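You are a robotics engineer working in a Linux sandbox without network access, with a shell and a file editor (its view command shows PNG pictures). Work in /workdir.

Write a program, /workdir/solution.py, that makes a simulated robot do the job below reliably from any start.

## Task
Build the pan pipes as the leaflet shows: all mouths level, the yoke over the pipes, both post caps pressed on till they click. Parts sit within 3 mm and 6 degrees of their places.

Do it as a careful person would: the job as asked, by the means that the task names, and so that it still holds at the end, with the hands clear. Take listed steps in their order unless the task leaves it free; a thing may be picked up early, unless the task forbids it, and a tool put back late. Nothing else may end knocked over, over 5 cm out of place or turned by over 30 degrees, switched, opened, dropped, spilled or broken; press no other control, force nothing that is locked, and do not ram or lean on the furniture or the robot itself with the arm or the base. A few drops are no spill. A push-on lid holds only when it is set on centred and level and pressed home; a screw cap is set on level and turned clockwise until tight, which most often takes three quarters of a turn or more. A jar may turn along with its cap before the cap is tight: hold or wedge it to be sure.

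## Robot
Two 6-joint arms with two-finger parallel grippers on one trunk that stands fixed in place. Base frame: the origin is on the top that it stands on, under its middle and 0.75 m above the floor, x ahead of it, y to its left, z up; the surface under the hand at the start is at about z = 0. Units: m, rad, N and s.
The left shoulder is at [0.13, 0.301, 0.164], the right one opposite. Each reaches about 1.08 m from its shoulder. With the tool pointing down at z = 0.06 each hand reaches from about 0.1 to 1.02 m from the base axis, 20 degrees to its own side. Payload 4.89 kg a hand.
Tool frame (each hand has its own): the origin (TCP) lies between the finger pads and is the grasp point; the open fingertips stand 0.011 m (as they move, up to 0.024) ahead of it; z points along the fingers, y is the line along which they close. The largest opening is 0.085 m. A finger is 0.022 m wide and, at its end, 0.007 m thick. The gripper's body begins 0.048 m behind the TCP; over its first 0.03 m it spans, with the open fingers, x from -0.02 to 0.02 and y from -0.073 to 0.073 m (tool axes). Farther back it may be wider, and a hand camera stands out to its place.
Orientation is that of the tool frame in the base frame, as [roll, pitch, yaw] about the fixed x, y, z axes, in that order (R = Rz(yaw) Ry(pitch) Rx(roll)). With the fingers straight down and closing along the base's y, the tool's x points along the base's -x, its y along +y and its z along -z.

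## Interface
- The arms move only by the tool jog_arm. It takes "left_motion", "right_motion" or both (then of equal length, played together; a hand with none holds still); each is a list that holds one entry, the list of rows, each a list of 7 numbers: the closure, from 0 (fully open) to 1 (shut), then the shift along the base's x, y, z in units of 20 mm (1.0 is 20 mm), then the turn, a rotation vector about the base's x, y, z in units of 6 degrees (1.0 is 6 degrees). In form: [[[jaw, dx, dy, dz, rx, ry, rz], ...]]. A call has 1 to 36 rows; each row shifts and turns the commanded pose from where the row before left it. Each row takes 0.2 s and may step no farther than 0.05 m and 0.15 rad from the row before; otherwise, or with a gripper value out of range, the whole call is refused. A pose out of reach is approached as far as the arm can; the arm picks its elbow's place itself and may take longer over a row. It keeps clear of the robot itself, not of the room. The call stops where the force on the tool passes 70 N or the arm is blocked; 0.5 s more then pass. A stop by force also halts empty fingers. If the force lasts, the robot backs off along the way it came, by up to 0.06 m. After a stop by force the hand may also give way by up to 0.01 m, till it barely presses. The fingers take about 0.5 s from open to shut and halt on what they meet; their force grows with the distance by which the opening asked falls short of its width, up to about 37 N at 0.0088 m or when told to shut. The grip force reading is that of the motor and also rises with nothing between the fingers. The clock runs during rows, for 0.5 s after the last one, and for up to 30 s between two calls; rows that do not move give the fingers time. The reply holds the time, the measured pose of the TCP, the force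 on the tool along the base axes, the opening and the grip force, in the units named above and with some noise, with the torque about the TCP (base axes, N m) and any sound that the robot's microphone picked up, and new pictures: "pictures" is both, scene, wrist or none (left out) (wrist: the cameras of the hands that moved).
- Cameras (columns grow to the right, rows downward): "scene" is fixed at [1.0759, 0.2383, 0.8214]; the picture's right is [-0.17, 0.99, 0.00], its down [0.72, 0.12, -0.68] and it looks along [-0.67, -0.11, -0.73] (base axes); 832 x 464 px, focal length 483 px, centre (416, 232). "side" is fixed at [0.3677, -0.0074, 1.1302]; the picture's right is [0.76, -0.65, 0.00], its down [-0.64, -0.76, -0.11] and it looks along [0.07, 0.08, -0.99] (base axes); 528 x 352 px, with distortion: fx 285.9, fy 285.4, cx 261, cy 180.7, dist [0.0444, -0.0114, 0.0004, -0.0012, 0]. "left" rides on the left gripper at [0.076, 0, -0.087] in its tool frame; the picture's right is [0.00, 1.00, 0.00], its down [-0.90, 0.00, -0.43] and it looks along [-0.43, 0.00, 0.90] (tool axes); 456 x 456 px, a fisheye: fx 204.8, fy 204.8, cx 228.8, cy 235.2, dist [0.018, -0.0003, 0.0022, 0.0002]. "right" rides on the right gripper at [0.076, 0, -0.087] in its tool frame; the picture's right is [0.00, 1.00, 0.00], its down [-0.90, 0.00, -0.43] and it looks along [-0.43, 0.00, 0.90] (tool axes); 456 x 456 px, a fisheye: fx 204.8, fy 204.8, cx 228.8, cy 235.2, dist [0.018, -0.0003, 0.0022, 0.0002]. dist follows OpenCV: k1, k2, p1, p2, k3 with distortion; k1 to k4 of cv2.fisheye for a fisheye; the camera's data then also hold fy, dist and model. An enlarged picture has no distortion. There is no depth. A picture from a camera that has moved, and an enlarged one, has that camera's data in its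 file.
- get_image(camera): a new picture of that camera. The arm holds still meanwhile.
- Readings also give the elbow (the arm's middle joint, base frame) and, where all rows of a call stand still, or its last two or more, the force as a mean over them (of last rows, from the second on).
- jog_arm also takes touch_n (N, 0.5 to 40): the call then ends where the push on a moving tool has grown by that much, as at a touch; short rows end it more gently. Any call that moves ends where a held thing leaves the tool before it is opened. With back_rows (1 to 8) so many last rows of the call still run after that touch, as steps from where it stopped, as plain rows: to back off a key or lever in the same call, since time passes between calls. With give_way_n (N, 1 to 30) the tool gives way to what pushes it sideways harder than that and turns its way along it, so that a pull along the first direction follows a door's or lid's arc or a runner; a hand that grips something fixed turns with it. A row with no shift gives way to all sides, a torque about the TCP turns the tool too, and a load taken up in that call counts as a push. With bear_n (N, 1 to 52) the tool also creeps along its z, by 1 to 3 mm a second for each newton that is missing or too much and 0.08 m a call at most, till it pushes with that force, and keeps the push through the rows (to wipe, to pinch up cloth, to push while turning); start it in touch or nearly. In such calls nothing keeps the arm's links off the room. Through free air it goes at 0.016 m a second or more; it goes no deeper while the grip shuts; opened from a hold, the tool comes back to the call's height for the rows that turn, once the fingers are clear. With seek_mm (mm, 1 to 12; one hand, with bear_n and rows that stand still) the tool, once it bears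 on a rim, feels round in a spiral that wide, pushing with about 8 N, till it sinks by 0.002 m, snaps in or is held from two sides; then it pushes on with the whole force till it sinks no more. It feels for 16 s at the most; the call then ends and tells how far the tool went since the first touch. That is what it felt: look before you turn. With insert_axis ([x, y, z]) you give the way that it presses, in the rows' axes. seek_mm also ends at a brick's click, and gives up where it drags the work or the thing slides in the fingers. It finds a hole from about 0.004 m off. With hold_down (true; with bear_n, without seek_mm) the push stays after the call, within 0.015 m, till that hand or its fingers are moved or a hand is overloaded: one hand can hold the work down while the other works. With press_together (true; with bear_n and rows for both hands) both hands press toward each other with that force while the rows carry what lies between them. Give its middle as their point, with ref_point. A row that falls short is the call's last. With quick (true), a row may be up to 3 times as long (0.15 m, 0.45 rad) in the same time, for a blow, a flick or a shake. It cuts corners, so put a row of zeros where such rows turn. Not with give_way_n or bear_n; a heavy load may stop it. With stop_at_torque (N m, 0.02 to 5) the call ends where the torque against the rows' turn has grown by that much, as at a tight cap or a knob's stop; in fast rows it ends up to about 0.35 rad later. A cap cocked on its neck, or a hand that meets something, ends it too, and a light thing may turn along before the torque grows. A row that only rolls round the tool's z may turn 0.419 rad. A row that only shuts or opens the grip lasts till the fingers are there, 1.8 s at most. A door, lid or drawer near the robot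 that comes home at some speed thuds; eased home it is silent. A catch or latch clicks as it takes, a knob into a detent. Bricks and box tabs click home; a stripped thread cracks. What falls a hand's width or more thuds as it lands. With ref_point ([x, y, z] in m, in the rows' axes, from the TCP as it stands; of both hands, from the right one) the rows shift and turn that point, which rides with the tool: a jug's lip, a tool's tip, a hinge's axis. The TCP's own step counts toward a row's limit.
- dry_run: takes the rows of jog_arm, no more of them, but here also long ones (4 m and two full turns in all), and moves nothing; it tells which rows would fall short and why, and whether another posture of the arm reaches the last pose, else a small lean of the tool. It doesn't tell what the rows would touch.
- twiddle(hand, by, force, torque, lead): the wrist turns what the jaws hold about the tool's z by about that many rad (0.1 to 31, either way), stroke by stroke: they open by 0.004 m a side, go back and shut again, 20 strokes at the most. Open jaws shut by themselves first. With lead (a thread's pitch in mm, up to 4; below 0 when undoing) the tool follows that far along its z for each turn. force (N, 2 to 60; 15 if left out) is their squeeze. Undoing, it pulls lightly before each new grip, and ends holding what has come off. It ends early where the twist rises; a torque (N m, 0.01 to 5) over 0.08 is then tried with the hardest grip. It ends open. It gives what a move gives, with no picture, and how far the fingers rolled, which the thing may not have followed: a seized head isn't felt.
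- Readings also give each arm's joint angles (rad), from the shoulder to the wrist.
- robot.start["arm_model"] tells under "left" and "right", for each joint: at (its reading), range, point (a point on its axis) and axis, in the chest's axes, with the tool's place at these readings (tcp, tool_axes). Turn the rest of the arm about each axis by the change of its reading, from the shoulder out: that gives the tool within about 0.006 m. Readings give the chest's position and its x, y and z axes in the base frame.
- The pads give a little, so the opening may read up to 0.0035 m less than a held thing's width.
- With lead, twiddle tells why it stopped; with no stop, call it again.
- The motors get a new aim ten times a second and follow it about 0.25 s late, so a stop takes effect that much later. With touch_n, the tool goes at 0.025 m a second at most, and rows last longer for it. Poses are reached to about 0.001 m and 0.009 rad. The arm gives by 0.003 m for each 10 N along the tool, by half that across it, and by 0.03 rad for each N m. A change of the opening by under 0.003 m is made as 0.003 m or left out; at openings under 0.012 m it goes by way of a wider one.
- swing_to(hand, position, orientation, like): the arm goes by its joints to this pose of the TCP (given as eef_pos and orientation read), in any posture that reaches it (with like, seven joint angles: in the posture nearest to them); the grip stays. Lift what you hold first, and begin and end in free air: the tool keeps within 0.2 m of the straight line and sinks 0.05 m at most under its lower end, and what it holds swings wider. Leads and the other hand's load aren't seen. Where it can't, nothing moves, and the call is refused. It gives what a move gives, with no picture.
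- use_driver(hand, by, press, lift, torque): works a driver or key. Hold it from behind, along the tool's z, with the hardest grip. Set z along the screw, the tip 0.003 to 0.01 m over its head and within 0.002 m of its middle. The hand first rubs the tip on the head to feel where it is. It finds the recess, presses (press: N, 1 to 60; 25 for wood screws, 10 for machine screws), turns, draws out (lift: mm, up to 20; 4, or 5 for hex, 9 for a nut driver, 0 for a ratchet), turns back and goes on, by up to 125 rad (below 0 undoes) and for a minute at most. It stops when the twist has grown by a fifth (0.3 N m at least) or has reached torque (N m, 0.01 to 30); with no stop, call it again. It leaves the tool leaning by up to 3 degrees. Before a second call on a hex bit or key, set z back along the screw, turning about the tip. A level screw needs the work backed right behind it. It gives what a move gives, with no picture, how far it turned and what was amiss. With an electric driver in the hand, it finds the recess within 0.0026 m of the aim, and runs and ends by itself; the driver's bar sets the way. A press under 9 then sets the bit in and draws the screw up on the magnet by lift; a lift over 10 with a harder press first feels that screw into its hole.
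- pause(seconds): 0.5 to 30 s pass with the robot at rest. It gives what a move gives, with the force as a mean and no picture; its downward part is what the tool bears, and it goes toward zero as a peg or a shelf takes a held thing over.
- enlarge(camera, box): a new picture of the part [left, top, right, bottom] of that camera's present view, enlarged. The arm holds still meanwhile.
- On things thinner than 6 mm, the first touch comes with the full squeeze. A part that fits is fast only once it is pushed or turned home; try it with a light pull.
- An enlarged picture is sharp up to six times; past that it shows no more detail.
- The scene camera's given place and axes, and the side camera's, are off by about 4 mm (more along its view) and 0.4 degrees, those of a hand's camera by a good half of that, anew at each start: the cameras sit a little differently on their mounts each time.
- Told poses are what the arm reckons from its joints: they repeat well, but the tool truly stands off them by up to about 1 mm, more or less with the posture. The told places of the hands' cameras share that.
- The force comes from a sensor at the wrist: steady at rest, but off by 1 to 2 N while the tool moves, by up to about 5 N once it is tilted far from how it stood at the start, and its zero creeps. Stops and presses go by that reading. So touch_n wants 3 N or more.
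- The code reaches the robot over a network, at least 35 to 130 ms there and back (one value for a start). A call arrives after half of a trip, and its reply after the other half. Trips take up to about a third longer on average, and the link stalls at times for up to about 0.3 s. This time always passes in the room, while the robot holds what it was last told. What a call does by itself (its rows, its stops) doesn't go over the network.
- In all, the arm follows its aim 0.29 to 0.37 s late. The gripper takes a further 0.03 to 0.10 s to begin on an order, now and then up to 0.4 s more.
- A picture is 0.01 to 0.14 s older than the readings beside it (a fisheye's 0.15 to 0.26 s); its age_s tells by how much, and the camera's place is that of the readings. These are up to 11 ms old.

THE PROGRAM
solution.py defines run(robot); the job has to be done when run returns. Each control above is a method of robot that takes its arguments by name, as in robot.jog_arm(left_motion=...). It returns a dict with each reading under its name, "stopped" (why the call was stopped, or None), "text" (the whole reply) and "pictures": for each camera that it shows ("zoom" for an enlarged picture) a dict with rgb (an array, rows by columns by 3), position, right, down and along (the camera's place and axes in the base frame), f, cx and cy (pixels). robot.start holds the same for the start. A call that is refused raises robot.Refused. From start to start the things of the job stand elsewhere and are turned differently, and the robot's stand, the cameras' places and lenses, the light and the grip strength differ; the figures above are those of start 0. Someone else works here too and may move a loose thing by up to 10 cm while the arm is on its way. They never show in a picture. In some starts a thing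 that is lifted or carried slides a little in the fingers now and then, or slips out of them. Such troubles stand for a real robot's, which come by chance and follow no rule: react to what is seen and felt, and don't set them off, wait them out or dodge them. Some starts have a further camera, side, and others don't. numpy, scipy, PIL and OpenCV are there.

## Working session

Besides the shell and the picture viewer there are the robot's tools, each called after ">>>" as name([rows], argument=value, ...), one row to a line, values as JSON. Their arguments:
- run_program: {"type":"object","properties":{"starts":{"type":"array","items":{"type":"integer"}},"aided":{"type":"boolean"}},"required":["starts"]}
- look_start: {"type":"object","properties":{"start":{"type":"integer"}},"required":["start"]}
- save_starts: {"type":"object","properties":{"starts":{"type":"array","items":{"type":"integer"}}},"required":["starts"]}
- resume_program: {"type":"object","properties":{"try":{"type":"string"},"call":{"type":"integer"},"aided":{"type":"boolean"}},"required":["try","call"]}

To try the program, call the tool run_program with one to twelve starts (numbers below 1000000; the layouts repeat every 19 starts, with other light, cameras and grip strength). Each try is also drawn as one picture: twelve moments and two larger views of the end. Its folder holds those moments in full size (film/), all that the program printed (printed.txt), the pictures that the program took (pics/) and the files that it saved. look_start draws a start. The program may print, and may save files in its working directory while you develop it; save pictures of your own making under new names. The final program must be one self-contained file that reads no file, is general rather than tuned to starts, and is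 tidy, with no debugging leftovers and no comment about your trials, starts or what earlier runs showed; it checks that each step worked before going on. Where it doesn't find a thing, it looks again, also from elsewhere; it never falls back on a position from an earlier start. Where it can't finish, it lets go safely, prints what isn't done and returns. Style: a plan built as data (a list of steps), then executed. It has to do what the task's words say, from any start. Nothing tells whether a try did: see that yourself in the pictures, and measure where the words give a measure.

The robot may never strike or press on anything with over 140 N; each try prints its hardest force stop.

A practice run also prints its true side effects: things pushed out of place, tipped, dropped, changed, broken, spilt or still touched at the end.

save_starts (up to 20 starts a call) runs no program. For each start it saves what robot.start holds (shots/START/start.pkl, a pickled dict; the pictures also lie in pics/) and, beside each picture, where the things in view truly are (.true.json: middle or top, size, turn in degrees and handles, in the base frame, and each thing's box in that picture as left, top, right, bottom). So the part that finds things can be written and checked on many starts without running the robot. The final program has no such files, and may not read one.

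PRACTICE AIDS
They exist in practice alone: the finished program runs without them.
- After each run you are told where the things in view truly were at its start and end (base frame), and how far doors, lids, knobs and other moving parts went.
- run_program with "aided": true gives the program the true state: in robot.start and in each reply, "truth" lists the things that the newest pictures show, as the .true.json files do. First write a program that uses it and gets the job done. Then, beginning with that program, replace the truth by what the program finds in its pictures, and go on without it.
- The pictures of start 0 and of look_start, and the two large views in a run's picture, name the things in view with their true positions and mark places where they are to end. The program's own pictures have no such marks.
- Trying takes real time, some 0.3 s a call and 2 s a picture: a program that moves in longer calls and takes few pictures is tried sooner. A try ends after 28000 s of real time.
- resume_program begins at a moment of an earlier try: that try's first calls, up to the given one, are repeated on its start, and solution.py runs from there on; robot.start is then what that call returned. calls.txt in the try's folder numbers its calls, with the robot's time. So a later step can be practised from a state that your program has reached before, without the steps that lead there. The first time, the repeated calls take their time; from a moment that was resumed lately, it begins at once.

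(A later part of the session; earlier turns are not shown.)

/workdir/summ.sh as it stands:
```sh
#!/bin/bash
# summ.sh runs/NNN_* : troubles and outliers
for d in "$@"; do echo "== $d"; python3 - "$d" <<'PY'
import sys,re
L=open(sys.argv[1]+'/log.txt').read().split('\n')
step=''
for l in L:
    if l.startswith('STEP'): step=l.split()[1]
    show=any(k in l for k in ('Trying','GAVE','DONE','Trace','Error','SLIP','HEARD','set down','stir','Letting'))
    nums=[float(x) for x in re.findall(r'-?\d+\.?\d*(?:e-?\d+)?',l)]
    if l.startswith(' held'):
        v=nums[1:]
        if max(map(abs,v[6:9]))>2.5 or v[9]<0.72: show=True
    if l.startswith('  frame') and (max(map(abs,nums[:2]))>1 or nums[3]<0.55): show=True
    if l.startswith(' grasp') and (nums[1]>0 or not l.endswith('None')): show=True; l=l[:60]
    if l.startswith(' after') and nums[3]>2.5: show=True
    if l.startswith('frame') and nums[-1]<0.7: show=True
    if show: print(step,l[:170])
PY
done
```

>>> run_program(starts=[39,31,32,33,29,37])

```text
start 39: the program ran to its end; ended at 691 s after 396 calls; force stops 0; side effects: none; picture: runs/022_start39/film.png
truly, at the start (base frame, m): do pipe middle [0.405, 0.52, 0.096], turned -90.0 degrees; re pipe middle [0.305, 0.1, 0.087], turned -90.0 degrees; mi pipe middle [0.305, 0.59, 0.079], turned -90.0 degrees; fa pipe middle [0.405, 0.03, 0.075], turned -90.0 degrees; sol pipe middle [0.305, 0.52, 0.069], turned -90.0 degrees; la pipe middle [0.305, -0.04, 0.063], turned -90.0 degrees; si pipe middle [0.305, 0.66, 0.057], turned -90.0 degrees; high do pipe middle [0.405, 0.1, 0.055], turned -90.0 degrees; high re pipe middle [0.405, 0.59, 0.051], turned -90.0 degrees; pipe yoke middle [0.215, 0.31, 0.025], turned -90.0 degrees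; post cap middle [0.283, 0.379, 0.017], turned -155.0 degrees; post cap middle [0.44, 0.188, 0.017], turned -69.0 degrees; bar lamp arm middle [0.475, 1.096, 0.322], turned to -0.0 degrees (shut 0.0, open 50.0); headphones middle [0.122, 0.945, 0.02], turned 100.0 degrees; bar lamp middle [0.475, 0.995, 0.142], turned 0.0 degrees; bar lamp switch middle [0.44, 0.995, 0.023], turned to -0.0 degrees (shut 0.0, open 24.0)
truly, at the end (base frame, m): do pipe middle [0.361, 0.392, 0.11], turned -90.0 degrees; re pipe middle [0.361, 0.372, 0.119], turned -90.0 degrees; mi pipe middle [0.361, 0.351, 0.127], turned -90.0 degrees; fa pipe middle [0.36, 0.331, 0.131], turned -90.0 degrees; sol pipe middle [0.36, 0.31, 0.137], turned -90.0 degrees; la pipe middle [0.361, 0.29, 0.143], turned -90.0 degrees; si pipe middle [0.36, 0.269, 0.148], turned -90.0 degrees; high do pipe middle [0.361, 0.248, 0.151], turned -90.0 degrees; high re pipe middle [0.36, 0.228, 0.155], turned -90.0 degrees; pipe yoke middle [0.36, 0.31, 0.159], turned -90.0 degrees; post cap middle [0.361, 0.416, 0.171], turned -155.0 degrees; post cap middle [0.44, 0.188, 0.017], turned -69.0 degrees; pan pipe frame middle [0.36, 0.31, 0.09], turned -90.0 degrees; electric pencil sharpener start key middle [0.555, 0.462, 0.112], slid to -0.0 (shut 0.0, open 0.003); rubber stamp middle [0.23, -0.85, 0.034], turned -90.0 degrees; pan pipe work board middle [0.325, 0.31, 0.016], turned -90.0 degrees
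truly, parts that move: bar lamp arm turns from 0 (shut) to 50 (open) degrees: -0 at the start, -0 to -0 on the way, -0 at the end; bar lamp switch turns from 0 (shut) to 24 (open) degrees: -0 at the start, -0 to -0 on the way, -0 at the end; electric pencil sharpener start key slides from 0 (shut) to 3 (open) mm: -0 at the start, -0 to -0 on the way, -0 at the end; electric pencil sharpener shavings drawer slides from 0 (shut) to 70 (open) mm: 0 at the start, 0 to 0 on the way, 0 at the end; label printer battery cover turns from 0 (shut) to 115 (open) degrees: 0 at the start, 0 to 0 on the way, 0 at the end; label printer letter q key slides from 0 (shut) to 3 (open) mm: -0 at the start, -0 to -0 on the way, -0 at the end; label printer letter w key slides from 0 (shut) to 3 (open) mm: -0 at the start, -0 to -0 on the way, -0 at the end; label printer letter a key slides from 0 (shut) to 3 (open) mm: -0 at the start, -0 to -0 on the way, -0 at the end

start 31: the program ran to its end; ended at 675 s after 400 calls; force stops 0; side effects: none; picture: runs/022_start31/film.png
truly, at the start (base frame, m): do pipe middle [0.405, 0.52, 0.096], turned -90.0 degrees; re pipe middle [0.305, 0.1, 0.087], turned -90.0 degrees; mi pipe middle [0.305, 0.59, 0.079], turned -90.0 degrees; fa pipe middle [0.405, 0.03, 0.075], turned -90.0 degrees; sol pipe middle [0.305, 0.52, 0.069], turned -90.0 degrees; la pipe middle [0.305, -0.04, 0.063], turned -90.0 degrees; si pipe middle [0.305, 0.66, 0.057], turned -90.0 degrees; high do pipe middle [0.405, 0.1, 0.055], turned -90.0 degrees; high re pipe middle [0.405, 0.59, 0.051], turned -90.0 degrees; pipe yoke middle [0.215, 0.31, 0.025], turned -90.0 degrees; post cap middle [0.147, 0.316, 0.008], turned -9.0 degrees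; post cap middle [0.379, 0.149, 0.017], turned -76.0 degrees; headphones middle [0.122, 0.945, 0.02], turned 100.0 degrees; bar lamp arm middle [0.475, 1.096, 0.322], turned to -0.0 degrees (shut 0.0, open 50.0); bar lamp middle [0.475, 0.995, 0.142], turned 0.0 degrees; bar lamp switch middle [0.44, 0.995, 0.023], turned to -0.0 degrees (shut 0.0, open 24.0)
truly, at the end (base frame, m): do pipe middle [0.36, 0.392, 0.11], turned -90.0 degrees; re pipe middle [0.36, 0.372, 0.119], turned -90.0 degrees; mi pipe middle [0.36, 0.351, 0.127], turned -90.0 degrees; fa pipe middle [0.36, 0.33, 0.131], turned -90.0 degrees; sol pipe middle [0.36, 0.31, 0.137], turned -90.0 degrees; la pipe middle [0.36, 0.289, 0.143], turned -90.0 degrees; si pipe middle [0.36, 0.269, 0.148], turned -90.0 degrees; high do pipe middle [0.361, 0.248, 0.151], turned -90.0 degrees; high re pipe middle [0.361, 0.228, 0.155], turned -90.0 degrees; pipe yoke middle [0.361, 0.31, 0.159], turned -90.0 degrees; post cap middle [0.134, 0.331, 0.008], turned -60.0 degrees; post cap middle [0.36, 0.416, 0.171], turned -75.0 degrees; pan pipe frame middle [0.36, 0.31, 0.09], turned -90.0 degrees; electric pencil sharpener start key middle [0.555, 0.462, 0.112], slid to -0.0 (shut 0.0, open 0.003); rubber stamp middle [0.23, -0.85, 0.034], turned -90.0 degrees; pan pipe work board middle [0.325, 0.31, 0.016], turned -90.0 degrees
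truly, parts that move: bar lamp arm turns from 0 (shut) to 50 (open) degrees: -0 at the start, -0 to -0 on the way, -0 at the end; bar lamp switch turns from 0 (shut) to 24 (open) degrees: -0 at the start, -0 to -0 on the way, -0 at the end; electric pencil sharpener start key slides from 0 (shut) to 3 (open) mm: -0 at the start, -0 to -0 on the way, -0 at the end; electric pencil sharpener shavings drawer slides from 0 (shut) to 70 (open) mm: 0 at the start, 0 to 0 on the way, 0 at the end; label printer battery cover turns from 0 (shut) to 115 (open) degrees: 0 at the start, 0 to 0 on the way, 0 at the end; label printer letter q key slides from 0 (shut) to 3 (open) mm: -0 at the start, -0 to -0 on the way, -0 at the end; label printer letter w key slides from 0 (shut) to 3 (open) mm: -0 at the start, -0 to -0 on the way, -0 at the end; label printer letter a key slides from 0 (shut) to 3 (open) mm: -0 at the start, -0 to -0 on the way, -0 at the end

start 32: the program ran to its end; ended at 604 s after 368 calls; force stops 0; side effects: none; picture: runs/022_start32/film.png
truly, at the start (base frame, m): do pipe middle [0.405, 0.37, 0.096], turned -90.0 degrees; re pipe middle [0.305, -0.05, 0.087], turned -90.0 degrees; mi pipe middle [0.305, 0.44, 0.079], turned -90.0 degrees; fa pipe middle [0.405, -0.12, 0.075], turned -90.0 degrees; sol pipe middle [0.305, 0.37, 0.069], turned -90.0 degrees; la pipe middle [0.305, -0.19, 0.063], turned -90.0 degrees; si pipe middle [0.305, 0.51, 0.057], turned -90.0 degrees; high do pipe middle [0.405, -0.05, 0.055], turned -90.0 degrees; high re pipe middle [0.405, 0.44, 0.051], turned -90.0 degrees; pipe yoke middle [0.215, 0.16, 0.025], turned -90.0 degrees; post cap middle [0.184, 0.433, 0.017], turned -4.0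 degrees; post cap middle [0.429, 0.19, 0.017], turned -79.0 degrees; bar lamp arm middle [0.475, 0.946, 0.322], turned to -0.0 degrees (shut 0.0, open 50.0); bar lamp middle [0.475, 0.845, 0.142], turned 0.0 degrees; pan pipe frame middle [0.36, 0.16, 0.09], turned -90.0 degrees; bar lamp switch middle [0.44, 0.845, 0.023], turned to -0.0 degrees (shut 0.0, open 24.0)
truly, at the end (base frame, m): do pipe middle [0.358, 0.241, 0.11], turned -90.0 degrees; re pipe middle [0.358, 0.22, 0.119], turned -90.0 degrees; mi pipe middle [0.358, 0.2, 0.127], turned -89.0 degrees; fa pipe middle [0.359, 0.18, 0.131], turned -89.0 degrees; sol pipe middle [0.359, 0.159, 0.137], turned -89.0 degrees; la pipe middle [0.359, 0.138, 0.143], turned -90.0 degrees; si pipe middle [0.36, 0.118, 0.148], turned -89.0 degrees; high do pipe middle [0.36, 0.097, 0.151], turned -89.0 degrees; high re pipe middle [0.36, 0.077, 0.155], turned -90.0 degrees; pipe yoke middle [0.359, 0.158, 0.159], turned -89.0 degrees; post cap middle [0.358, 0.265, 0.171], turned -4.0 degrees; post cap middle [0.36, 0.053, 0.171], turned -54.0 degrees; pan pipe frame middle [0.359, 0.159, 0.09], turned -89.0 degrees; rubber stamp middle [0.23, -1.0, 0.034], turned -90.0 degrees; pan pipe work board middle [0.325, 0.16, 0.016], turned -90.0 degrees; record card middle [0.23, -0.867, 0.001], turned -86.0 degrees
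truly, parts that move: bar lamp arm turns from 0 (shut) to 50 (open) degrees: -0 at the start, -0 to -0 on the way, -0 at the end; bar lamp switch turns from 0 (shut) to 24 (open) degrees: -0 at the start, -0 to -0 on the way, -0 at the end; electric pencil sharpener start key slides from 0 (shut) to 3 (open) mm: -0 at the start, -0 to -0 on the way, -0 at the end; electric pencil sharpener shavings drawer slides from 0 (shut) to 70 (open) mm: 0 at the start, 0 to 0 on the way, 0 at the end; label printer battery cover turns from 0 (shut) to 115 (open) degrees: 0 at the start, 0 to 0 on the way, 0 at the end; label printer letter q key slides from 0 (shut) to 3 (open) mm: -0 at the start, -0 to -0 on the way, -0 at the end; label printer letter w key slides from 0 (shut) to 3 (open) mm: -0 at the start, -0 to -0 on the way, -0 at the end; label printer letter a key slides from 0 (shut) to 3 (open) mm: -0 at the start, -0 to -0 on the way, -0 at the end

start 33: the program ran to its end; ended at 478 s after 289 calls; force stops 0; side effects: none; picture: runs/022_start33/film.png
truly, at the start (base frame, m): do pipe middle [0.405, 0.37, 0.096], turned -90.0 degrees; re pipe middle [0.305, -0.05, 0.087], turned -90.0 degrees; mi pipe middle [0.305, 0.44, 0.079], turned -90.0 degrees; fa pipe middle [0.405, -0.12, 0.075], turned -90.0 degrees; sol pipe middle [0.305, 0.37, 0.069], turned -90.0 degrees; la pipe middle [0.305, -0.19, 0.063], turned -90.0 degrees; si pipe middle [0.305, 0.51, 0.057], turned -90.0 degrees; high do pipe middle [0.405, -0.05, 0.055], turned -90.0 degrees; high re pipe middle [0.405, 0.44, 0.051], turned -90.0 degrees; pipe yoke middle [0.215, 0.16, 0.025], turned -90.0 degrees; post cap middle [0.331, 0.556, 0.017], turned 78.0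 degrees; post cap middle [0.22, -0.221, 0.017], turned -52.0 degrees; pan pipe frame middle [0.36, 0.16, 0.09], turned -90.0 degrees; electric pencil sharpener start key middle [0.555, 0.312, 0.112], slid to -0.0 (shut 0.0, open 0.003); pan pipe work board middle [0.325, 0.16, 0.016], turned -90.0 degrees; battery charger middle [0.578, 0.07, 0.014], turned -90.0 degrees
truly, at the end (base frame, m): do pipe middle [0.36, 0.242, 0.11], turned -90.0 degrees; re pipe middle [0.36, 0.221, 0.119], turned -90.0 degrees; mi pipe middle [0.36, 0.201, 0.127], turned -90.0 degrees; fa pipe middle [0.36, 0.18, 0.131], turned -90.0 degrees; sol pipe middle [0.36, 0.16, 0.137], turned -90.0 degrees; la pipe middle [0.36, 0.139, 0.143], turned -90.0 degrees; si pipe middle [0.36, 0.119, 0.148], turned -90.0 degrees; high do pipe middle [0.36, 0.098, 0.151], turned -90.0 degrees; high re pipe middle [0.36, 0.078, 0.155], turned -90.0 degrees; pipe yoke middle [0.36, 0.16, 0.159], turned -90.0 degrees; post cap middle [0.36, 0.054, 0.171], turned 77.0 degrees; post cap middle [0.36, 0.266, 0.171], turned -51.0 degrees; pan pipe frame middle [0.36, 0.16, 0.09], turned -90.0 degrees; rubber stamp middle [0.23, -1.0, 0.034], turned -90.0 degrees; pan pipe work board middle [0.325, 0.16, 0.016], turned -90.0 degrees; record card middle [0.23, -0.867, 0.001], turned -86.0 degrees
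truly, parts that move: electric pencil sharpener start key slides from 0 (shut) to 3 (open) mm: -0 at the start, -0 to -0 on the way, -0 at the end; electric pencil sharpener shavings drawer slides from 0 (shut) to 70 (open) mm: 0 at the start, 0 to 0 on the way, 0 at the end; label printer battery cover turns from 0 (shut) to 115 (open) degrees: 0 at the start, 0 to 0 on the way, 0 at the end; label printer letter q key slides from 0 (shut) to 3 (open) mm: -0 at the start, -0 to -0 on the way, -0 at the end; label printer letter w key slides from 0 (shut) to 3 (open) mm: -0 at the start, -0 to -0 on the way, -0 at the end; label printer letter a key slides from 0 (shut) to 3 (open) mm: -0 at the start, -0 to -0 on the way, -0 at the end; card terminal six key slides from 0 (shut) to 3 (open) mm: -0 at the start, -0 to -0 on the way, -0 at the end; label printer letter z key slides from 0 (shut) to 3 (open) mm: -0 at the start, -0 to -0 on the way, -0 at the end

start 29: the program ran to its end; ended at 587 s after 362 calls; force stops 0; side effects: none; picture: runs/022_start29/film.png
truly, at the start (base frame, m): do pipe middle [0.405, 0.37, 0.096], turned -90.0 degrees; re pipe middle [0.305, -0.05, 0.087], turned -90.0 degrees; mi pipe middle [0.305, 0.44, 0.079], turned -90.0 degrees; fa pipe middle [0.405, -0.12, 0.075], turned -90.0 degrees; sol pipe middle [0.305, 0.37, 0.069], turned -90.0 degrees; la pipe middle [0.305, -0.19, 0.063], turned -90.0 degrees; si pipe middle [0.305, 0.51, 0.057], turned -90.0 degrees; high do pipe middle [0.405, -0.05, 0.055], turned -90.0 degrees; high re pipe middle [0.405, 0.44, 0.051], turned -90.0 degrees; pipe yoke middle [0.215, 0.16, 0.025], turned -90.0 degrees; post cap middle [0.146, 0.188, 0.008],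 turned 139.0 degrees; post cap middle [0.287, 0.201, 0.017], turned -126.0 degrees; bar lamp arm middle [0.475, 0.946, 0.322], turned to -0.0 degrees (shut 0.0, open 50.0); pan pipe frame middle [0.36, 0.16, 0.09], turned -90.0 degrees; battery charger middle [0.578, 0.07, 0.014], turned -90.0 degrees; bar lamp middle [0.475, 0.845, 0.142], turned 0.0 degrees
truly, at the end (base frame, m): do pipe middle [0.36, 0.242, 0.11], turned -90.0 degrees; re pipe middle [0.36, 0.222, 0.119], turned -75.0 degrees; mi pipe middle [0.36, 0.201, 0.127], turned -90.0 degrees; fa pipe middle [0.36, 0.18, 0.131], turned -105.0 degrees; sol pipe middle [0.36, 0.16, 0.137], turned -90.0 degrees; la pipe middle [0.36, 0.139, 0.143], turned -90.0 degrees; si pipe middle [0.36, 0.119, 0.148], turned -90.0 degrees; high do pipe middle [0.361, 0.099, 0.151], turned -90.0 degrees; high re pipe middle [0.349, 0.336, 0.017], turned 87.0 degrees; pipe yoke middle [0.36, 0.16, 0.159], turned -90.0 degrees; post cap middle [0.36, -0.019, 0.017], turned -147.0 degrees; post cap middle [0.36, 0.266, 0.171], turned -126.0 degrees; electric pencil sharpener start key middle [0.555, 0.312, 0.112], slid to -0.0 (shut 0.0, open 0.003); electric pencil sharpener middle [0.59, 0.3, 0.055], turned -90.0 degrees; rubber stamp middle [0.23, -1.0, 0.034], turned -90.0 degrees; record card middle [0.23, -0.867, 0.001], turned -86.0 degrees
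truly, parts that move: bar lamp arm turns from 0 (shut) to 50 (open) degrees: -0 at the start, -0 to -0 on the way, -0 at the end; bar lamp switch turns from 0 (shut) to 24 (open) degrees: -0 at the start, -0 to -0 on the way, -0 at the end; electric pencil sharpener start key slides from 0 (shut) to 3 (open) mm: -0 at the start, -0 to -0 on the way, -0 at the end; electric pencil sharpener shavings drawer slides from 0 (shut) to 70 (open) mm: 0 at the start, 0 to 0 on the way, 0 at the end; label printer battery cover turns from 0 (shut) to 115 (open) degrees: 0 at the start, 0 to 0 on the way, 0 at the end; label printer letter q key slides from 0 (shut) to 3 (open) mm: -0 at the start, -0 to -0 on the way, -0 at the end; label printer letter w key slides from 0 (shut) to 3 (open) mm: -0 at the start, -0 to -0 on the way, -0 at the end; label printer letter a key slides from 0 (shut) to 3 (open) mm: -0 at the start, -0 to -0 on the way, -0 at the end

start 37: the program ran to its end; ended at 654 s after 400 calls; force stops 0; side effects: none; picture: runs/022_start37/film.png
truly, at the start (base frame, m): do pipe middle [0.405, 0.32, 0.096], turned -90.0 degrees; re pipe middle [0.305, -0.1, 0.087], turned -90.0 degrees; mi pipe middle [0.305, 0.39, 0.079], turned -90.0 degrees; fa pipe middle [0.405, -0.17, 0.075], turned -90.0 degrees; sol pipe middle [0.305, 0.32, 0.069], turned -90.0 degrees; la pipe middle [0.305, -0.24, 0.063], turned -90.0 degrees; si pipe middle [0.305, 0.46, 0.057], turned -90.0 degrees; high do pipe middle [0.405, -0.1, 0.055], turned -90.0 degrees; high re pipe middle [0.405, 0.39, 0.051], turned -90.0 degrees; pipe yoke middle [0.215, 0.11, 0.025], turned -90.0 degrees; post cap middle [0.182, 0.415, 0.017], turned 78.0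 degrees; post cap middle [0.238, -0.032, 0.017], turned -41.0 degrees; pan pipe frame middle [0.36, 0.11, 0.09], turned -90.0 degrees; battery charger middle [0.578, 0.02, 0.014], turned -90.0 degrees; electric pencil sharpener start key middle [0.555, 0.262, 0.112], slid to -0.0 (shut 0.0, open 0.003); pan pipe work board middle [0.325, 0.11, 0.016], turned -90.0 degrees
truly, at the end (base frame, m): do pipe middle [0.36, 0.192, 0.11], turned -90.0 degrees; re pipe middle [0.36, 0.171, 0.119], turned -90.0 degrees; mi pipe middle [0.36, 0.151, 0.127], turned -77.0 degrees; fa pipe middle [0.36, 0.13, 0.131], turned -90.0 degrees; sol pipe middle [0.36, 0.11, 0.137], turned -90.0 degrees; la pipe middle [0.36, 0.089, 0.143], turned -90.0 degrees; si pipe middle [0.36, 0.069, 0.148], turned -90.0 degrees; high do pipe middle [0.36, 0.048, 0.151], turned -90.0 degrees; high re pipe middle [0.465, 0.23, 0.051], turned -103.0 degrees; pipe yoke middle [0.36, 0.11, 0.159], turned -90.0 degrees; post cap middle [0.36, 0.216, 0.171], turned 77.0 degrees; post cap middle [0.368, -0.101, 0.017], turned 9.0 degrees; electric pencil sharpener start key middle [0.555, 0.262, 0.112], slid to -0.0 (shut 0.0, open 0.003); electric pencil sharpener middle [0.59, 0.25, 0.055], turned -90.0 degrees; pan pipe frame middle [0.36, 0.11, 0.09], turned -90.0 degrees; electric pencil sharpener shavings drawer middle [0.579, 0.25, 0.019], slid to 0.0 (shut 0.0, open 0.07)
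truly, parts that move: electric pencil sharpener start key slides from 0 (shut) to 3 (open) mm: -0 at the start, -0 to -0 on the way, -0 at the end; electric pencil sharpener shavings drawer slides from 0 (shut) to 70 (open) mm: 0 at the start, 0 to 0 on the way, 0 at the end; label printer battery cover turns from 0 (shut) to 115 (open) degrees: 0 at the start, 0 to 0 on the way, 0 at the end; label printer letter q key slides from 0 (shut) to 3 (open) mm: -0 at the start, -0 to -0 on the way, -0 at the end; label printer letter w key slides from 0 (shut) to 3 (open) mm: -0 at the start, -0 to -0 on the way, -0 at the end; label printer letter a key slides from 0 (shut) to 3 (open) mm: -0 at the start, -0 to -0 on the way, -0 at the end; card terminal six key slides from 0 (shut) to 3 (open) mm: -0 at the start, -0 to -0 on the way, -0 at the end; card terminal three key slides from 0 (shut) to 3 (open) mm: -0 at the start, -0 to -0 on the way, -0 at the end
```

```bash
cd /workdir; ./summ.sh runs/022_*
```

```text
== runs/022_start29
12  grasp post cap 53 22 1.06 None
12  set down [264.8 189.5  24. ] 0.05740000000000001
12  stir [360.3 265.6 180.6] None [-0.2  0.2 -0.2]
13    HEARD snap 455.1 [359.9 266.  201.9]
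14  grasp post cap 180 15 1.34 None
14  set down [184.9 149.3  24. ] 0.056499999999999995
14  held 22 [-0.8  1.6 -3.9] [0. 0. 0.] [-0.8  1.6 -3.9] 0.9 0.0158 0.004 0
14    HEARD thud 504.1 [360.5  50.9 198.2]
14 Trying to put on the second cap: the post cap does not sit in its place.
14  held 23 [-0.4 -6.2 -4. ] [0. 0. 0.] [-0.4 -6.2 -4. ] 0.69 0.0152 0.004 0
14   frame [-0.2  0.   0. ] 0.29
14 Trying to put on the second cap: the frame is not where it was.
14    HEARD thud 583.5 [448.5 382.5 279.4]
14    SLIP 583.5 [448.5 382.5 279.4] stopped in row 5 (left hand): the held thing left the tool; the commanded pose is now the measured one
14 Trying to put on the second cap: the part slipped out of the fingers.
14 GAVE UP
== runs/022_start31
11  grasp yoke 90 22 0.92 None
11 Trying to lay the yoke over the pipes: the yoke does not sit in its place.
12  grasp post cap 45 22 1.03 None
12  set down [265.5 180.4  24. ] 0.1172
12  stir [360.2 415.9 179.5] None [-0.3  4.4  2.2]
13    HEARD snap 569.2 [360.3 416.1 202.2]
14  grasp post cap 142 30 3.06 None
14 Trying to put on the second cap: the post cap is not in the fingers.
14 frame [358.5 311.    0. ] -89.15249815528523 0.33
14 Trying to put on the second cap: the frame could not be measured.
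14 frame [362.6 310.9   0. ] -91.44755129755524 0.34
14 Trying to put on the second cap: the frame could not be measured.
14 GAVE UP
== runs/022_start32
12  grasp post cap 158 30 1.06 None
12  set down [384.6 509.8  24. ] 0.087
12  stir [360.2 265.9 179.4] None [0.8 0.7 1.1]
13    HEARD snap 461.2 [360.1 266.1 202.1]
14  grasp post cap 180 30 1.09 None
14  set down [465.3 190.   24. ] 0.05639999999999992
14  grasp post cap 248 15 0.8 None
14  held 22 [-0.2 -0.   0.1] [0. 0. 0.] [-0.2 -0.   0.1] 0.67 0.0155 0.004 0
14   frame [ 0.5 -0.6  0. ] 0.5
14  stir [360.2  53.4 180.2] None [-0.3  5.1  0.2]
14 Trying to put on the second cap: the post cap does not sit in its place.
14 frame [359.3 159.1   0. ] -89.65384553690834 0.61
14  stir [359.6  53.4 181.3] None [1.9 3.8 1.8]
15    HEARD snap 596.2 [359.9  53.  202.3]
16 DONE 603.7
== runs/022_start33
13    HEARD snap 423.1 [360.  266.4 202.3]
15    HEARD snap 470.5 [360.   54.9 202.2]
16 DONE 477.9
== runs/022_start37
11    SLIP 378.6 [214.7 110.   74.3] stopped in row 5 (left hand): the held thing left the tool; the commanded pose is now the measured one
11 Trying to lay the yoke over the pipes: the part slipped out of the fingers.
11  held 20 [-0.3  0.2 -2.9] [-0.1 -0.5  0.6] [-0.3  0.2 -2.9] 0.75 0.0315 0 0
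12  grasp post cap 142 30 1.06 None
12  set down [384.8 459.6  24. ] 0.08710000000000001
12  stir [360.2 215.5 179.6] None [-0.3 -0.2  2.8]
13    HEARD snap 511.6 [360.  215.2 202.3]
14  held 22 [-0.4  1.  -4. ] [0. 0. 0.] [-0.4  1.  -4. ] 0.71 0.0159 0.004 0
14    HEARD thud 541.2 [359.5   1.4 197.4]
14 Trying to put on the second cap: the post cap does not sit in its place.
14  held 23 [ 0.3 -7.1 -4. ] [0. 0. 0.] [ 0.3 -7.1 -4. ] 0.57 0.0156 0.004 0
14   frame [ 0.  -0.1  0. ] 0.27
14 Trying to put on the second cap: the frame is not where it was.
14 frame [357.4 109.9   0. ] -88.67358505185581 0.33
14 Trying to put on the second cap: the frame could not be measured.
14 GAVE UP
14  set down [465.1 219.7  24. ] 0.08961458505037304
== runs/022_start39
3  after [359.9 371.5  44. ] 3.0 None [-0.4  0.9  0.9]
4  after [359.6 350.8  63. ] 6.0 None [0.1 0.5 0.9]
5  after [359.5 330.2  72. ] 7.8 None [0.7 0.5 1.7]
6  after [360.3 309.3  86.9] 9.3 None [0.  0.9 1.2]
7  after [360.  289.   95.3] 5.8 None [0.2 0.6 1. ]
8  after [359.6 268.4 104.1] 4.0 None [-0.1  0.   0.6]
9  after [359.7 247.9 107.9] 2.8 None [0.  0.4 1.1]
10  after [359.5 227.3 118.2] 4.2 None [0.5 0.9 1. ]
11  grasp yoke 90 22 0.92 None
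11 Trying to lay the yoke over the pipes: the yoke does not sit in its place.
12  grasp post cap 75 45 1.49 None
12  set down [264.7 179.5  24. ] 0.20520000000000005
13    HEARD snap 591.0 [360.3 415.3 202. ]
14  grasp post cap 218 15 0.83 None
14 Trying to put on the second cap: the post cap has moved.
14 frame [360.7 310.4   0. ] -90.49530331956247 0.41
14 Trying to put on the second cap: the frame could not be measured.
14 frame [358.3 310.7   0. ] -89.12652152721492 0.34
14 Trying to put on the second cap: the frame could not be measured.
14 GAVE UP
```

```bash
cd /workdir && wc -l src/*.py && cat src/a_head.py src/b_view.py
```

```text
   47 src/a_head.py
  242 src/b_view.py
  192 src/c_arm.py
  192 src/d_find.py
  198 src/e_parts.py
  452 src/f_job.py
   41 src/g_run.py
 1364 total
"""Builds the pan pipes: nine pipes from the longest to the shortest, the yoke, the two post caps.

The hand cameras find the parts and are calibrated on the spot. Each part is measured again where
it lies and once more in the fingers, by fitting its outline to the picture's edges.
"""
import itertools

import cv2
import numpy as np
from scipy import ndimage
from scipy.optimize import least_squares, linear_sum_assignment
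from scipy.spatial import cKDTree
from scipy.spatial.transform import Rotation

# ---------------------------------------------------------------- the kit (m)

BOARD_HALF = np.array([0.40, 0.17])
BOARD_TOP, BORDER = 0.009, 0.006
HOLDER_HALF, HOLDER_TOP = 0.016, 0.031

NOTES = ("do", "re", "mi", "fa", "sol", "la", "si", "high do", "high re")
LENGTHS = 0.16388 * 2 ** (-np.array([0, 2, 4, 5, 7, 9, 11, 12, 14]) / 12) + 0.010
PIPE_RADIUS, BORE_RADIUS = 0.008, 0.0059

# The frame's origin lies under its middle on the table; its x runs from the lowest socket to the highest.
FRAME_HALF, FRAME_PLATE = np.array([0.125, 0.04]), 0.019
PITCH, STEP_HALF = 0.0205, 0.014
SOCKET_X = PITCH * np.arange(-4, 5)
SOCKET_RADIUS, SOCKET_DEPTH = 0.0082, 0.018
MOUTH_LEVEL = 0.197
RIMS = np.c_[SOCKET_X, np.zeros(9), MOUTH_LEVEL - LENGTHS + SOCKET_DEPTH]
POST_X, POST_RADIUS, SHOULDER = 0.106, 0.007, 0.155
PIN_RADIUS, PIN_TOP = 0.0029, 0.172

# A part's origin is the middle of its top; its z points up.
YOKE_HALF, YOKE_THICK, YOKE_REST = np.array([0.118, 0.016]), 0.008, 0.029
YOKE_CORNERS = np.array(list(itertools.product(*zip(-YOKE_HALF, YOKE_HALF), (-YOKE_THICK, 0))))
YOKE_HOLE, PIN_HOLE = 0.0093, 0.0037
CAP_RADIUS, CAP_HEIGHT = 0.008, 0.015

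# ---------------------------------------------------------------- the hand (m, tool axes)

OPENING, FINGERTIP, WRIST_RADIUS = 0.085, 0.024, 0.07
CAMERA_PLACE = np.array([0.0754, 0.0, -0.087])
CAMERA_PITCH = 0.445


# ---------------------------------------------------------------- geometry

UP = np.array([0.0, 0.0, 1.0])


def turn(vector):
    return Rotation.from_rotvec(vector).as_matrix()


def turn_of(matrix):
    return Rotation.from_matrix(matrix).as_rotvec()


def unit(v):
    return v / np.linalg.norm(v, axis=-1, keepdims=True)


def wrap(angle):
    return (angle + np.pi) % (2 * np.pi) - np.pi


def ring(radius, centre=(0, 0, 0), n=32):
    a = np.arange(n) * 2 * np.pi / n
    return np.c_[radius * np.cos(a), radius * np.sin(a), np.zeros(n)] + centre


def lathe(profile, centre=(0, 0, 0), n=48):
    """Points on a body of revolution; the profile lists (radius, height)."""
    return np.vstack([ring(r, UP * z + centre, n) for r, z in profile])


def polygon(corners, spacing):
    """Points all round a closed line through the corners."""
    return np.vstack([np.linspace(a, b, 1 + int(np.linalg.norm(b - a) / spacing), endpoint=False)
                      for a, b in zip(corners, np.roll(corners, -1, 0))])


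def rectangle(half, height, spacing):
    return polygon(np.array([(*half * s, height) for s in ((1, 1), (-1, 1), (-1, -1), (1, -1))]), spacing)


def at_height(eye, points, height):
    """Where the rays from the eye through the points pass the height."""
    return eye + (points - eye) * (height - eye[2]) / (points - eye)[..., 2:]


class Pose:
    """A rigid placement: position p and axes R."""

    def __init__(self, p=(0, 0, 0), R=np.eye(3)):
        self.p, self.R = np.array(p, float), np.array(R, float)

    @staticmethod
    def flat(p, yaw=0.0):
        return Pose(p, turn(UP * yaw))

    def __call__(self, points):
        return np.asarray(points, float) @ self.R.T + self.p

    def __mul__(self, other):
        return Pose(self(other.p), self.R @ other.R)

    def inverse(self):
        return Pose(-self.R.T @ self.p, self.R.T)

    def shifted(self, d):
        return Pose(self.p + d, self.R)

    def nudged(self, x):
        """Shifted by x[:3] along and turned by x[3:] about its own axes."""
        return self * Pose(x[:3], turn(x[3:]))

    @property
    def yaw(self):
        return np.arctan2(self.R[1, 0], self.R[0, 0])

    @property
    def lean(self):
        return np.arccos(np.clip(self.R[2, 2], -1, 1))


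# ---------------------------------------------------------------- pictures

class Lens:
    """What is learnt about a camera: its mounting error and its colour balance."""

    def __init__(self):
        self.error = np.zeros(6)
        self.gain = np.ones(3)
        self.calibrated = False


class View:
    """A picture together with the camera that took it."""

    def __init__(self, picture, lens):
        self.picture, self.lens = picture, lens
        axes = np.array([picture["right"], picture["down"], picture["along"]]).T
        self.told = Pose(picture["position"], Rotation.from_matrix(axes).as_matrix())
        self.focal = np.array([picture["f"], picture.get("fy", picture["f"])])
        self.centre = np.array([picture["cx"], picture["cy"]]) - 0.5
        self.size = np.array(picture["rgb"].shape[1::-1])
        self.layers = {}

    @property
    def camera(self):
        return self.told.nudged(self.lens.error)

    def project(self, points):
        q = self.camera.inverse()(points)
        model, k = self.picture.get("model"), self.picture.get("dist")
        if model == "fisheye":
            r = np.maximum(np.hypot(q[..., 0], q[..., 1]), 1e-9)
            t = np.arctan2(r, q[..., 2])
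            u = q[..., :2] * (t * np.polyval([*k[::-1], 1], t * t) / r)[..., None]
        else:
            u = q[..., :2] / np.maximum(q[..., 2:], 1e-3)
            if model == "radial":
                u = u * np.polyval([k[4], k[1], k[0], 1], np.minimum((u * u).sum(-1), 2))[..., None]
        return u * self.focal + self.centre

    def shows(self, pixels, margin=2):
        inside = ((pixels >= margin) & (pixels < self.size - 1 - margin)).all(-1)
        if self.picture.get("model") == "fisheye":
            inside &= np.linalg.norm(pixels - self.centre, axis=-1) < 0.5 * self.size[0]
        return inside

    def clear(self, pixels):
        """Which pixels show the room, and not the camera's own open hand."""
        aside, down = np.moveaxis((pixels - self.centre) / self.focal, -1, 0)
        hand = (down > 0.29) | ((down > 0.09) & (abs(abs(aside) - 0.41) < 0.14))
        return self.shows(pixels, 4) & ~(hand & (self.picture.get("model") == "fisheye"))

    def layer(self, name):
        """One colour measure of the picture, in which the mat and the table are low."""
        if name not in self.layers:
            rgb = cv2.GaussianBlur(self.picture["rgb"].astype(np.float32), (0, 0), 0.7)
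            r, g, b = (rgb * self.lens.gain.astype(np.float32)).transpose(2, 0, 1) / 255
            self.layers[name] = {
                "light": lambda: (r + g + b) / 3,
                "yellow": lambda: (r + g) / 2 - b,
                "warm": lambda: (r - b) / (r + b + 0.15),
                "red": lambda: (r - g) / (r + g + 0.15),
                "gold": lambda: (g - b) / (g + b + 0.15),
            }[name]()
        return self.layers[name]

    def sample(self, name, pixels):
        return ndimage.map_coordinates(self.layer(name), [pixels[..., 1], pixels[..., 0]],
                                       order=1, mode="nearest")


# ---------------------------------------------------------------- fitting outlines to edges

class Outline:
    """Points of a part's model at which a colour measure falls along the given picture normals.

    Where the layer names several measures, they may change either way.
    """

    def __init__(self, view, layer, points, normals):
        self.view, self.layer, self.points, self.normals = view, layer, points, normals

    def only(self, keep):
        return Outline(self.view, self.layer, self.points[keep], self.normals[keep])


def loop(view, pose, layer, points, hole=False):
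    """A closed convex edge round something bright in the layer, or round a hole in it."""
    u = view.project(pose(points))
    along = unit(unit(np.roll(u, -1, 0) - u) + unit(u - np.roll(u, 1, 0)))
    normals = np.c_[along[:, 1], -along[:, 0]]
    outward = np.sign((normals * (u - u.mean(0))).sum())
    return Outline(view, layer, points, normals * (-outward if hole else outward))


def silhouette(view, pose, layer, points, spacing=0.002):
    """The contour that the view has of the convex body round the points."""
    hull = points[cv2.convexHull(view.project(pose(points)).astype(np.float32), returnPoints=False)[:, 0]]
    return loop(view, pose, layer, polygon(hull, spacing))


def in_clear(outline, pose):
    """The part of the outline that the camera's own hand doesn't hide."""
    return outline.only(outline.view.clear(outline.view.project(pose(outline.points))))


def find_edges(outline, pose, reach, least):
    """The steepest fall within reach (m) of each point; returns the points kept and their pixels."""
    view, world = outline.view, pose(outline.points)
    u = view.project(world)
    per_metre = np.linalg.norm(view.project(world + view.camera.R[:, 0] * 1e-4) - u, axis=1) / 1e-4
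    span = np.maximum(reach * per_metre, 2.0)
    steps = np.linspace(-1, 1, 41)
    lines = u[:, None] + (span[:, None] * steps)[..., None] * outline.normals[:, None]
    offset = outline.normals[:, None] * 0.75
    falls = [view.sample(name, lines - offset) - view.sample(name, lines + offset) for name in outline.layer.split()]
    fall = falls[0] if len(falls) == 1 else np.linalg.norm(falls, axis=0)
    best = np.clip((fall * (1 - 0.4 * steps ** 2)).argmax(1), 1, len(steps) - 2)
    rows = np.arange(len(u))
    for _ in range(4):
        best = np.clip(best + np.sign(fall[rows, best + 1] - fall[rows, best - 1]).astype(int)
                       * (np.maximum(fall[rows, best + 1], fall[rows, best - 1]) > fall[rows, best]),
                       1, len(steps) - 2)
    a, b, c = (fall[rows, best + k] for k in (-1, 0, 1))
    shown = view.shows(u, 4)
    keep = shown & (b >= np.maximum(a, c)) & (b > least)
    where = steps[best] + (steps[1] - steps[0]) * 0.5 * (a - c) / np.minimum(a - 2 * b + c, -1e-9)
    pixels = u + (where * span)[:, None] * outline.normals
    return outline.only(keep), pixels[keep], per_metre[keep], shown.sum()


def fit_pose(pose, outlines, doubt, reaches=(0.003, 0.002, 0.001, 0.0007), least=0.012, snug=0.0004):
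    """Moves the pose till outlines(pose) lie on the pictures' edges.

    doubt holds the expected error along and about the pose's own axes; 0 fixes that motion.
    Returns the pose and the share of outline points that have an edge within snug (m).
    """
    doubt = np.array(doubt, float)
    free, x, share = doubt > 0, np.zeros(6), 0.0
    for reach in reaches:
        now = pose.nudged(x)
        found = [find_edges(o, now, reach, least) for o in outlines(now) if len(o.points)]
        if sum(len(pixels) for _, pixels, _, _ in found) < 8:
            return now, 0.0

        def misses(x):
            placed = pose.nudged(x)
            return np.concatenate([((o.view.project(placed(o.points)) - pixels) * o.normals).sum(1) / scale
                                   for o, pixels, scale, _ in found])

        for _ in range(5):
            miss = misses(x)
            slope = np.array([(misses(x + 1e-6 * e) - miss) / 1e-6 for e in np.eye(6)[free]]).T
            weight = 1 / (0.0003 ** 2 * (1 + (miss / (0.25 * reach)) ** 2))
            prior = 1 / doubt[free] ** 2
            x[free] -= np.linalg.solve(slope.T * weight @ slope + np.diag(prior),
                                       slope.T @ (weight * miss) + prior * x[free])
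        share = (abs(misses(x)) < snug).sum() / max(1, sum(shown for *_, shown in found))
    return pose.nudged(x), share
```

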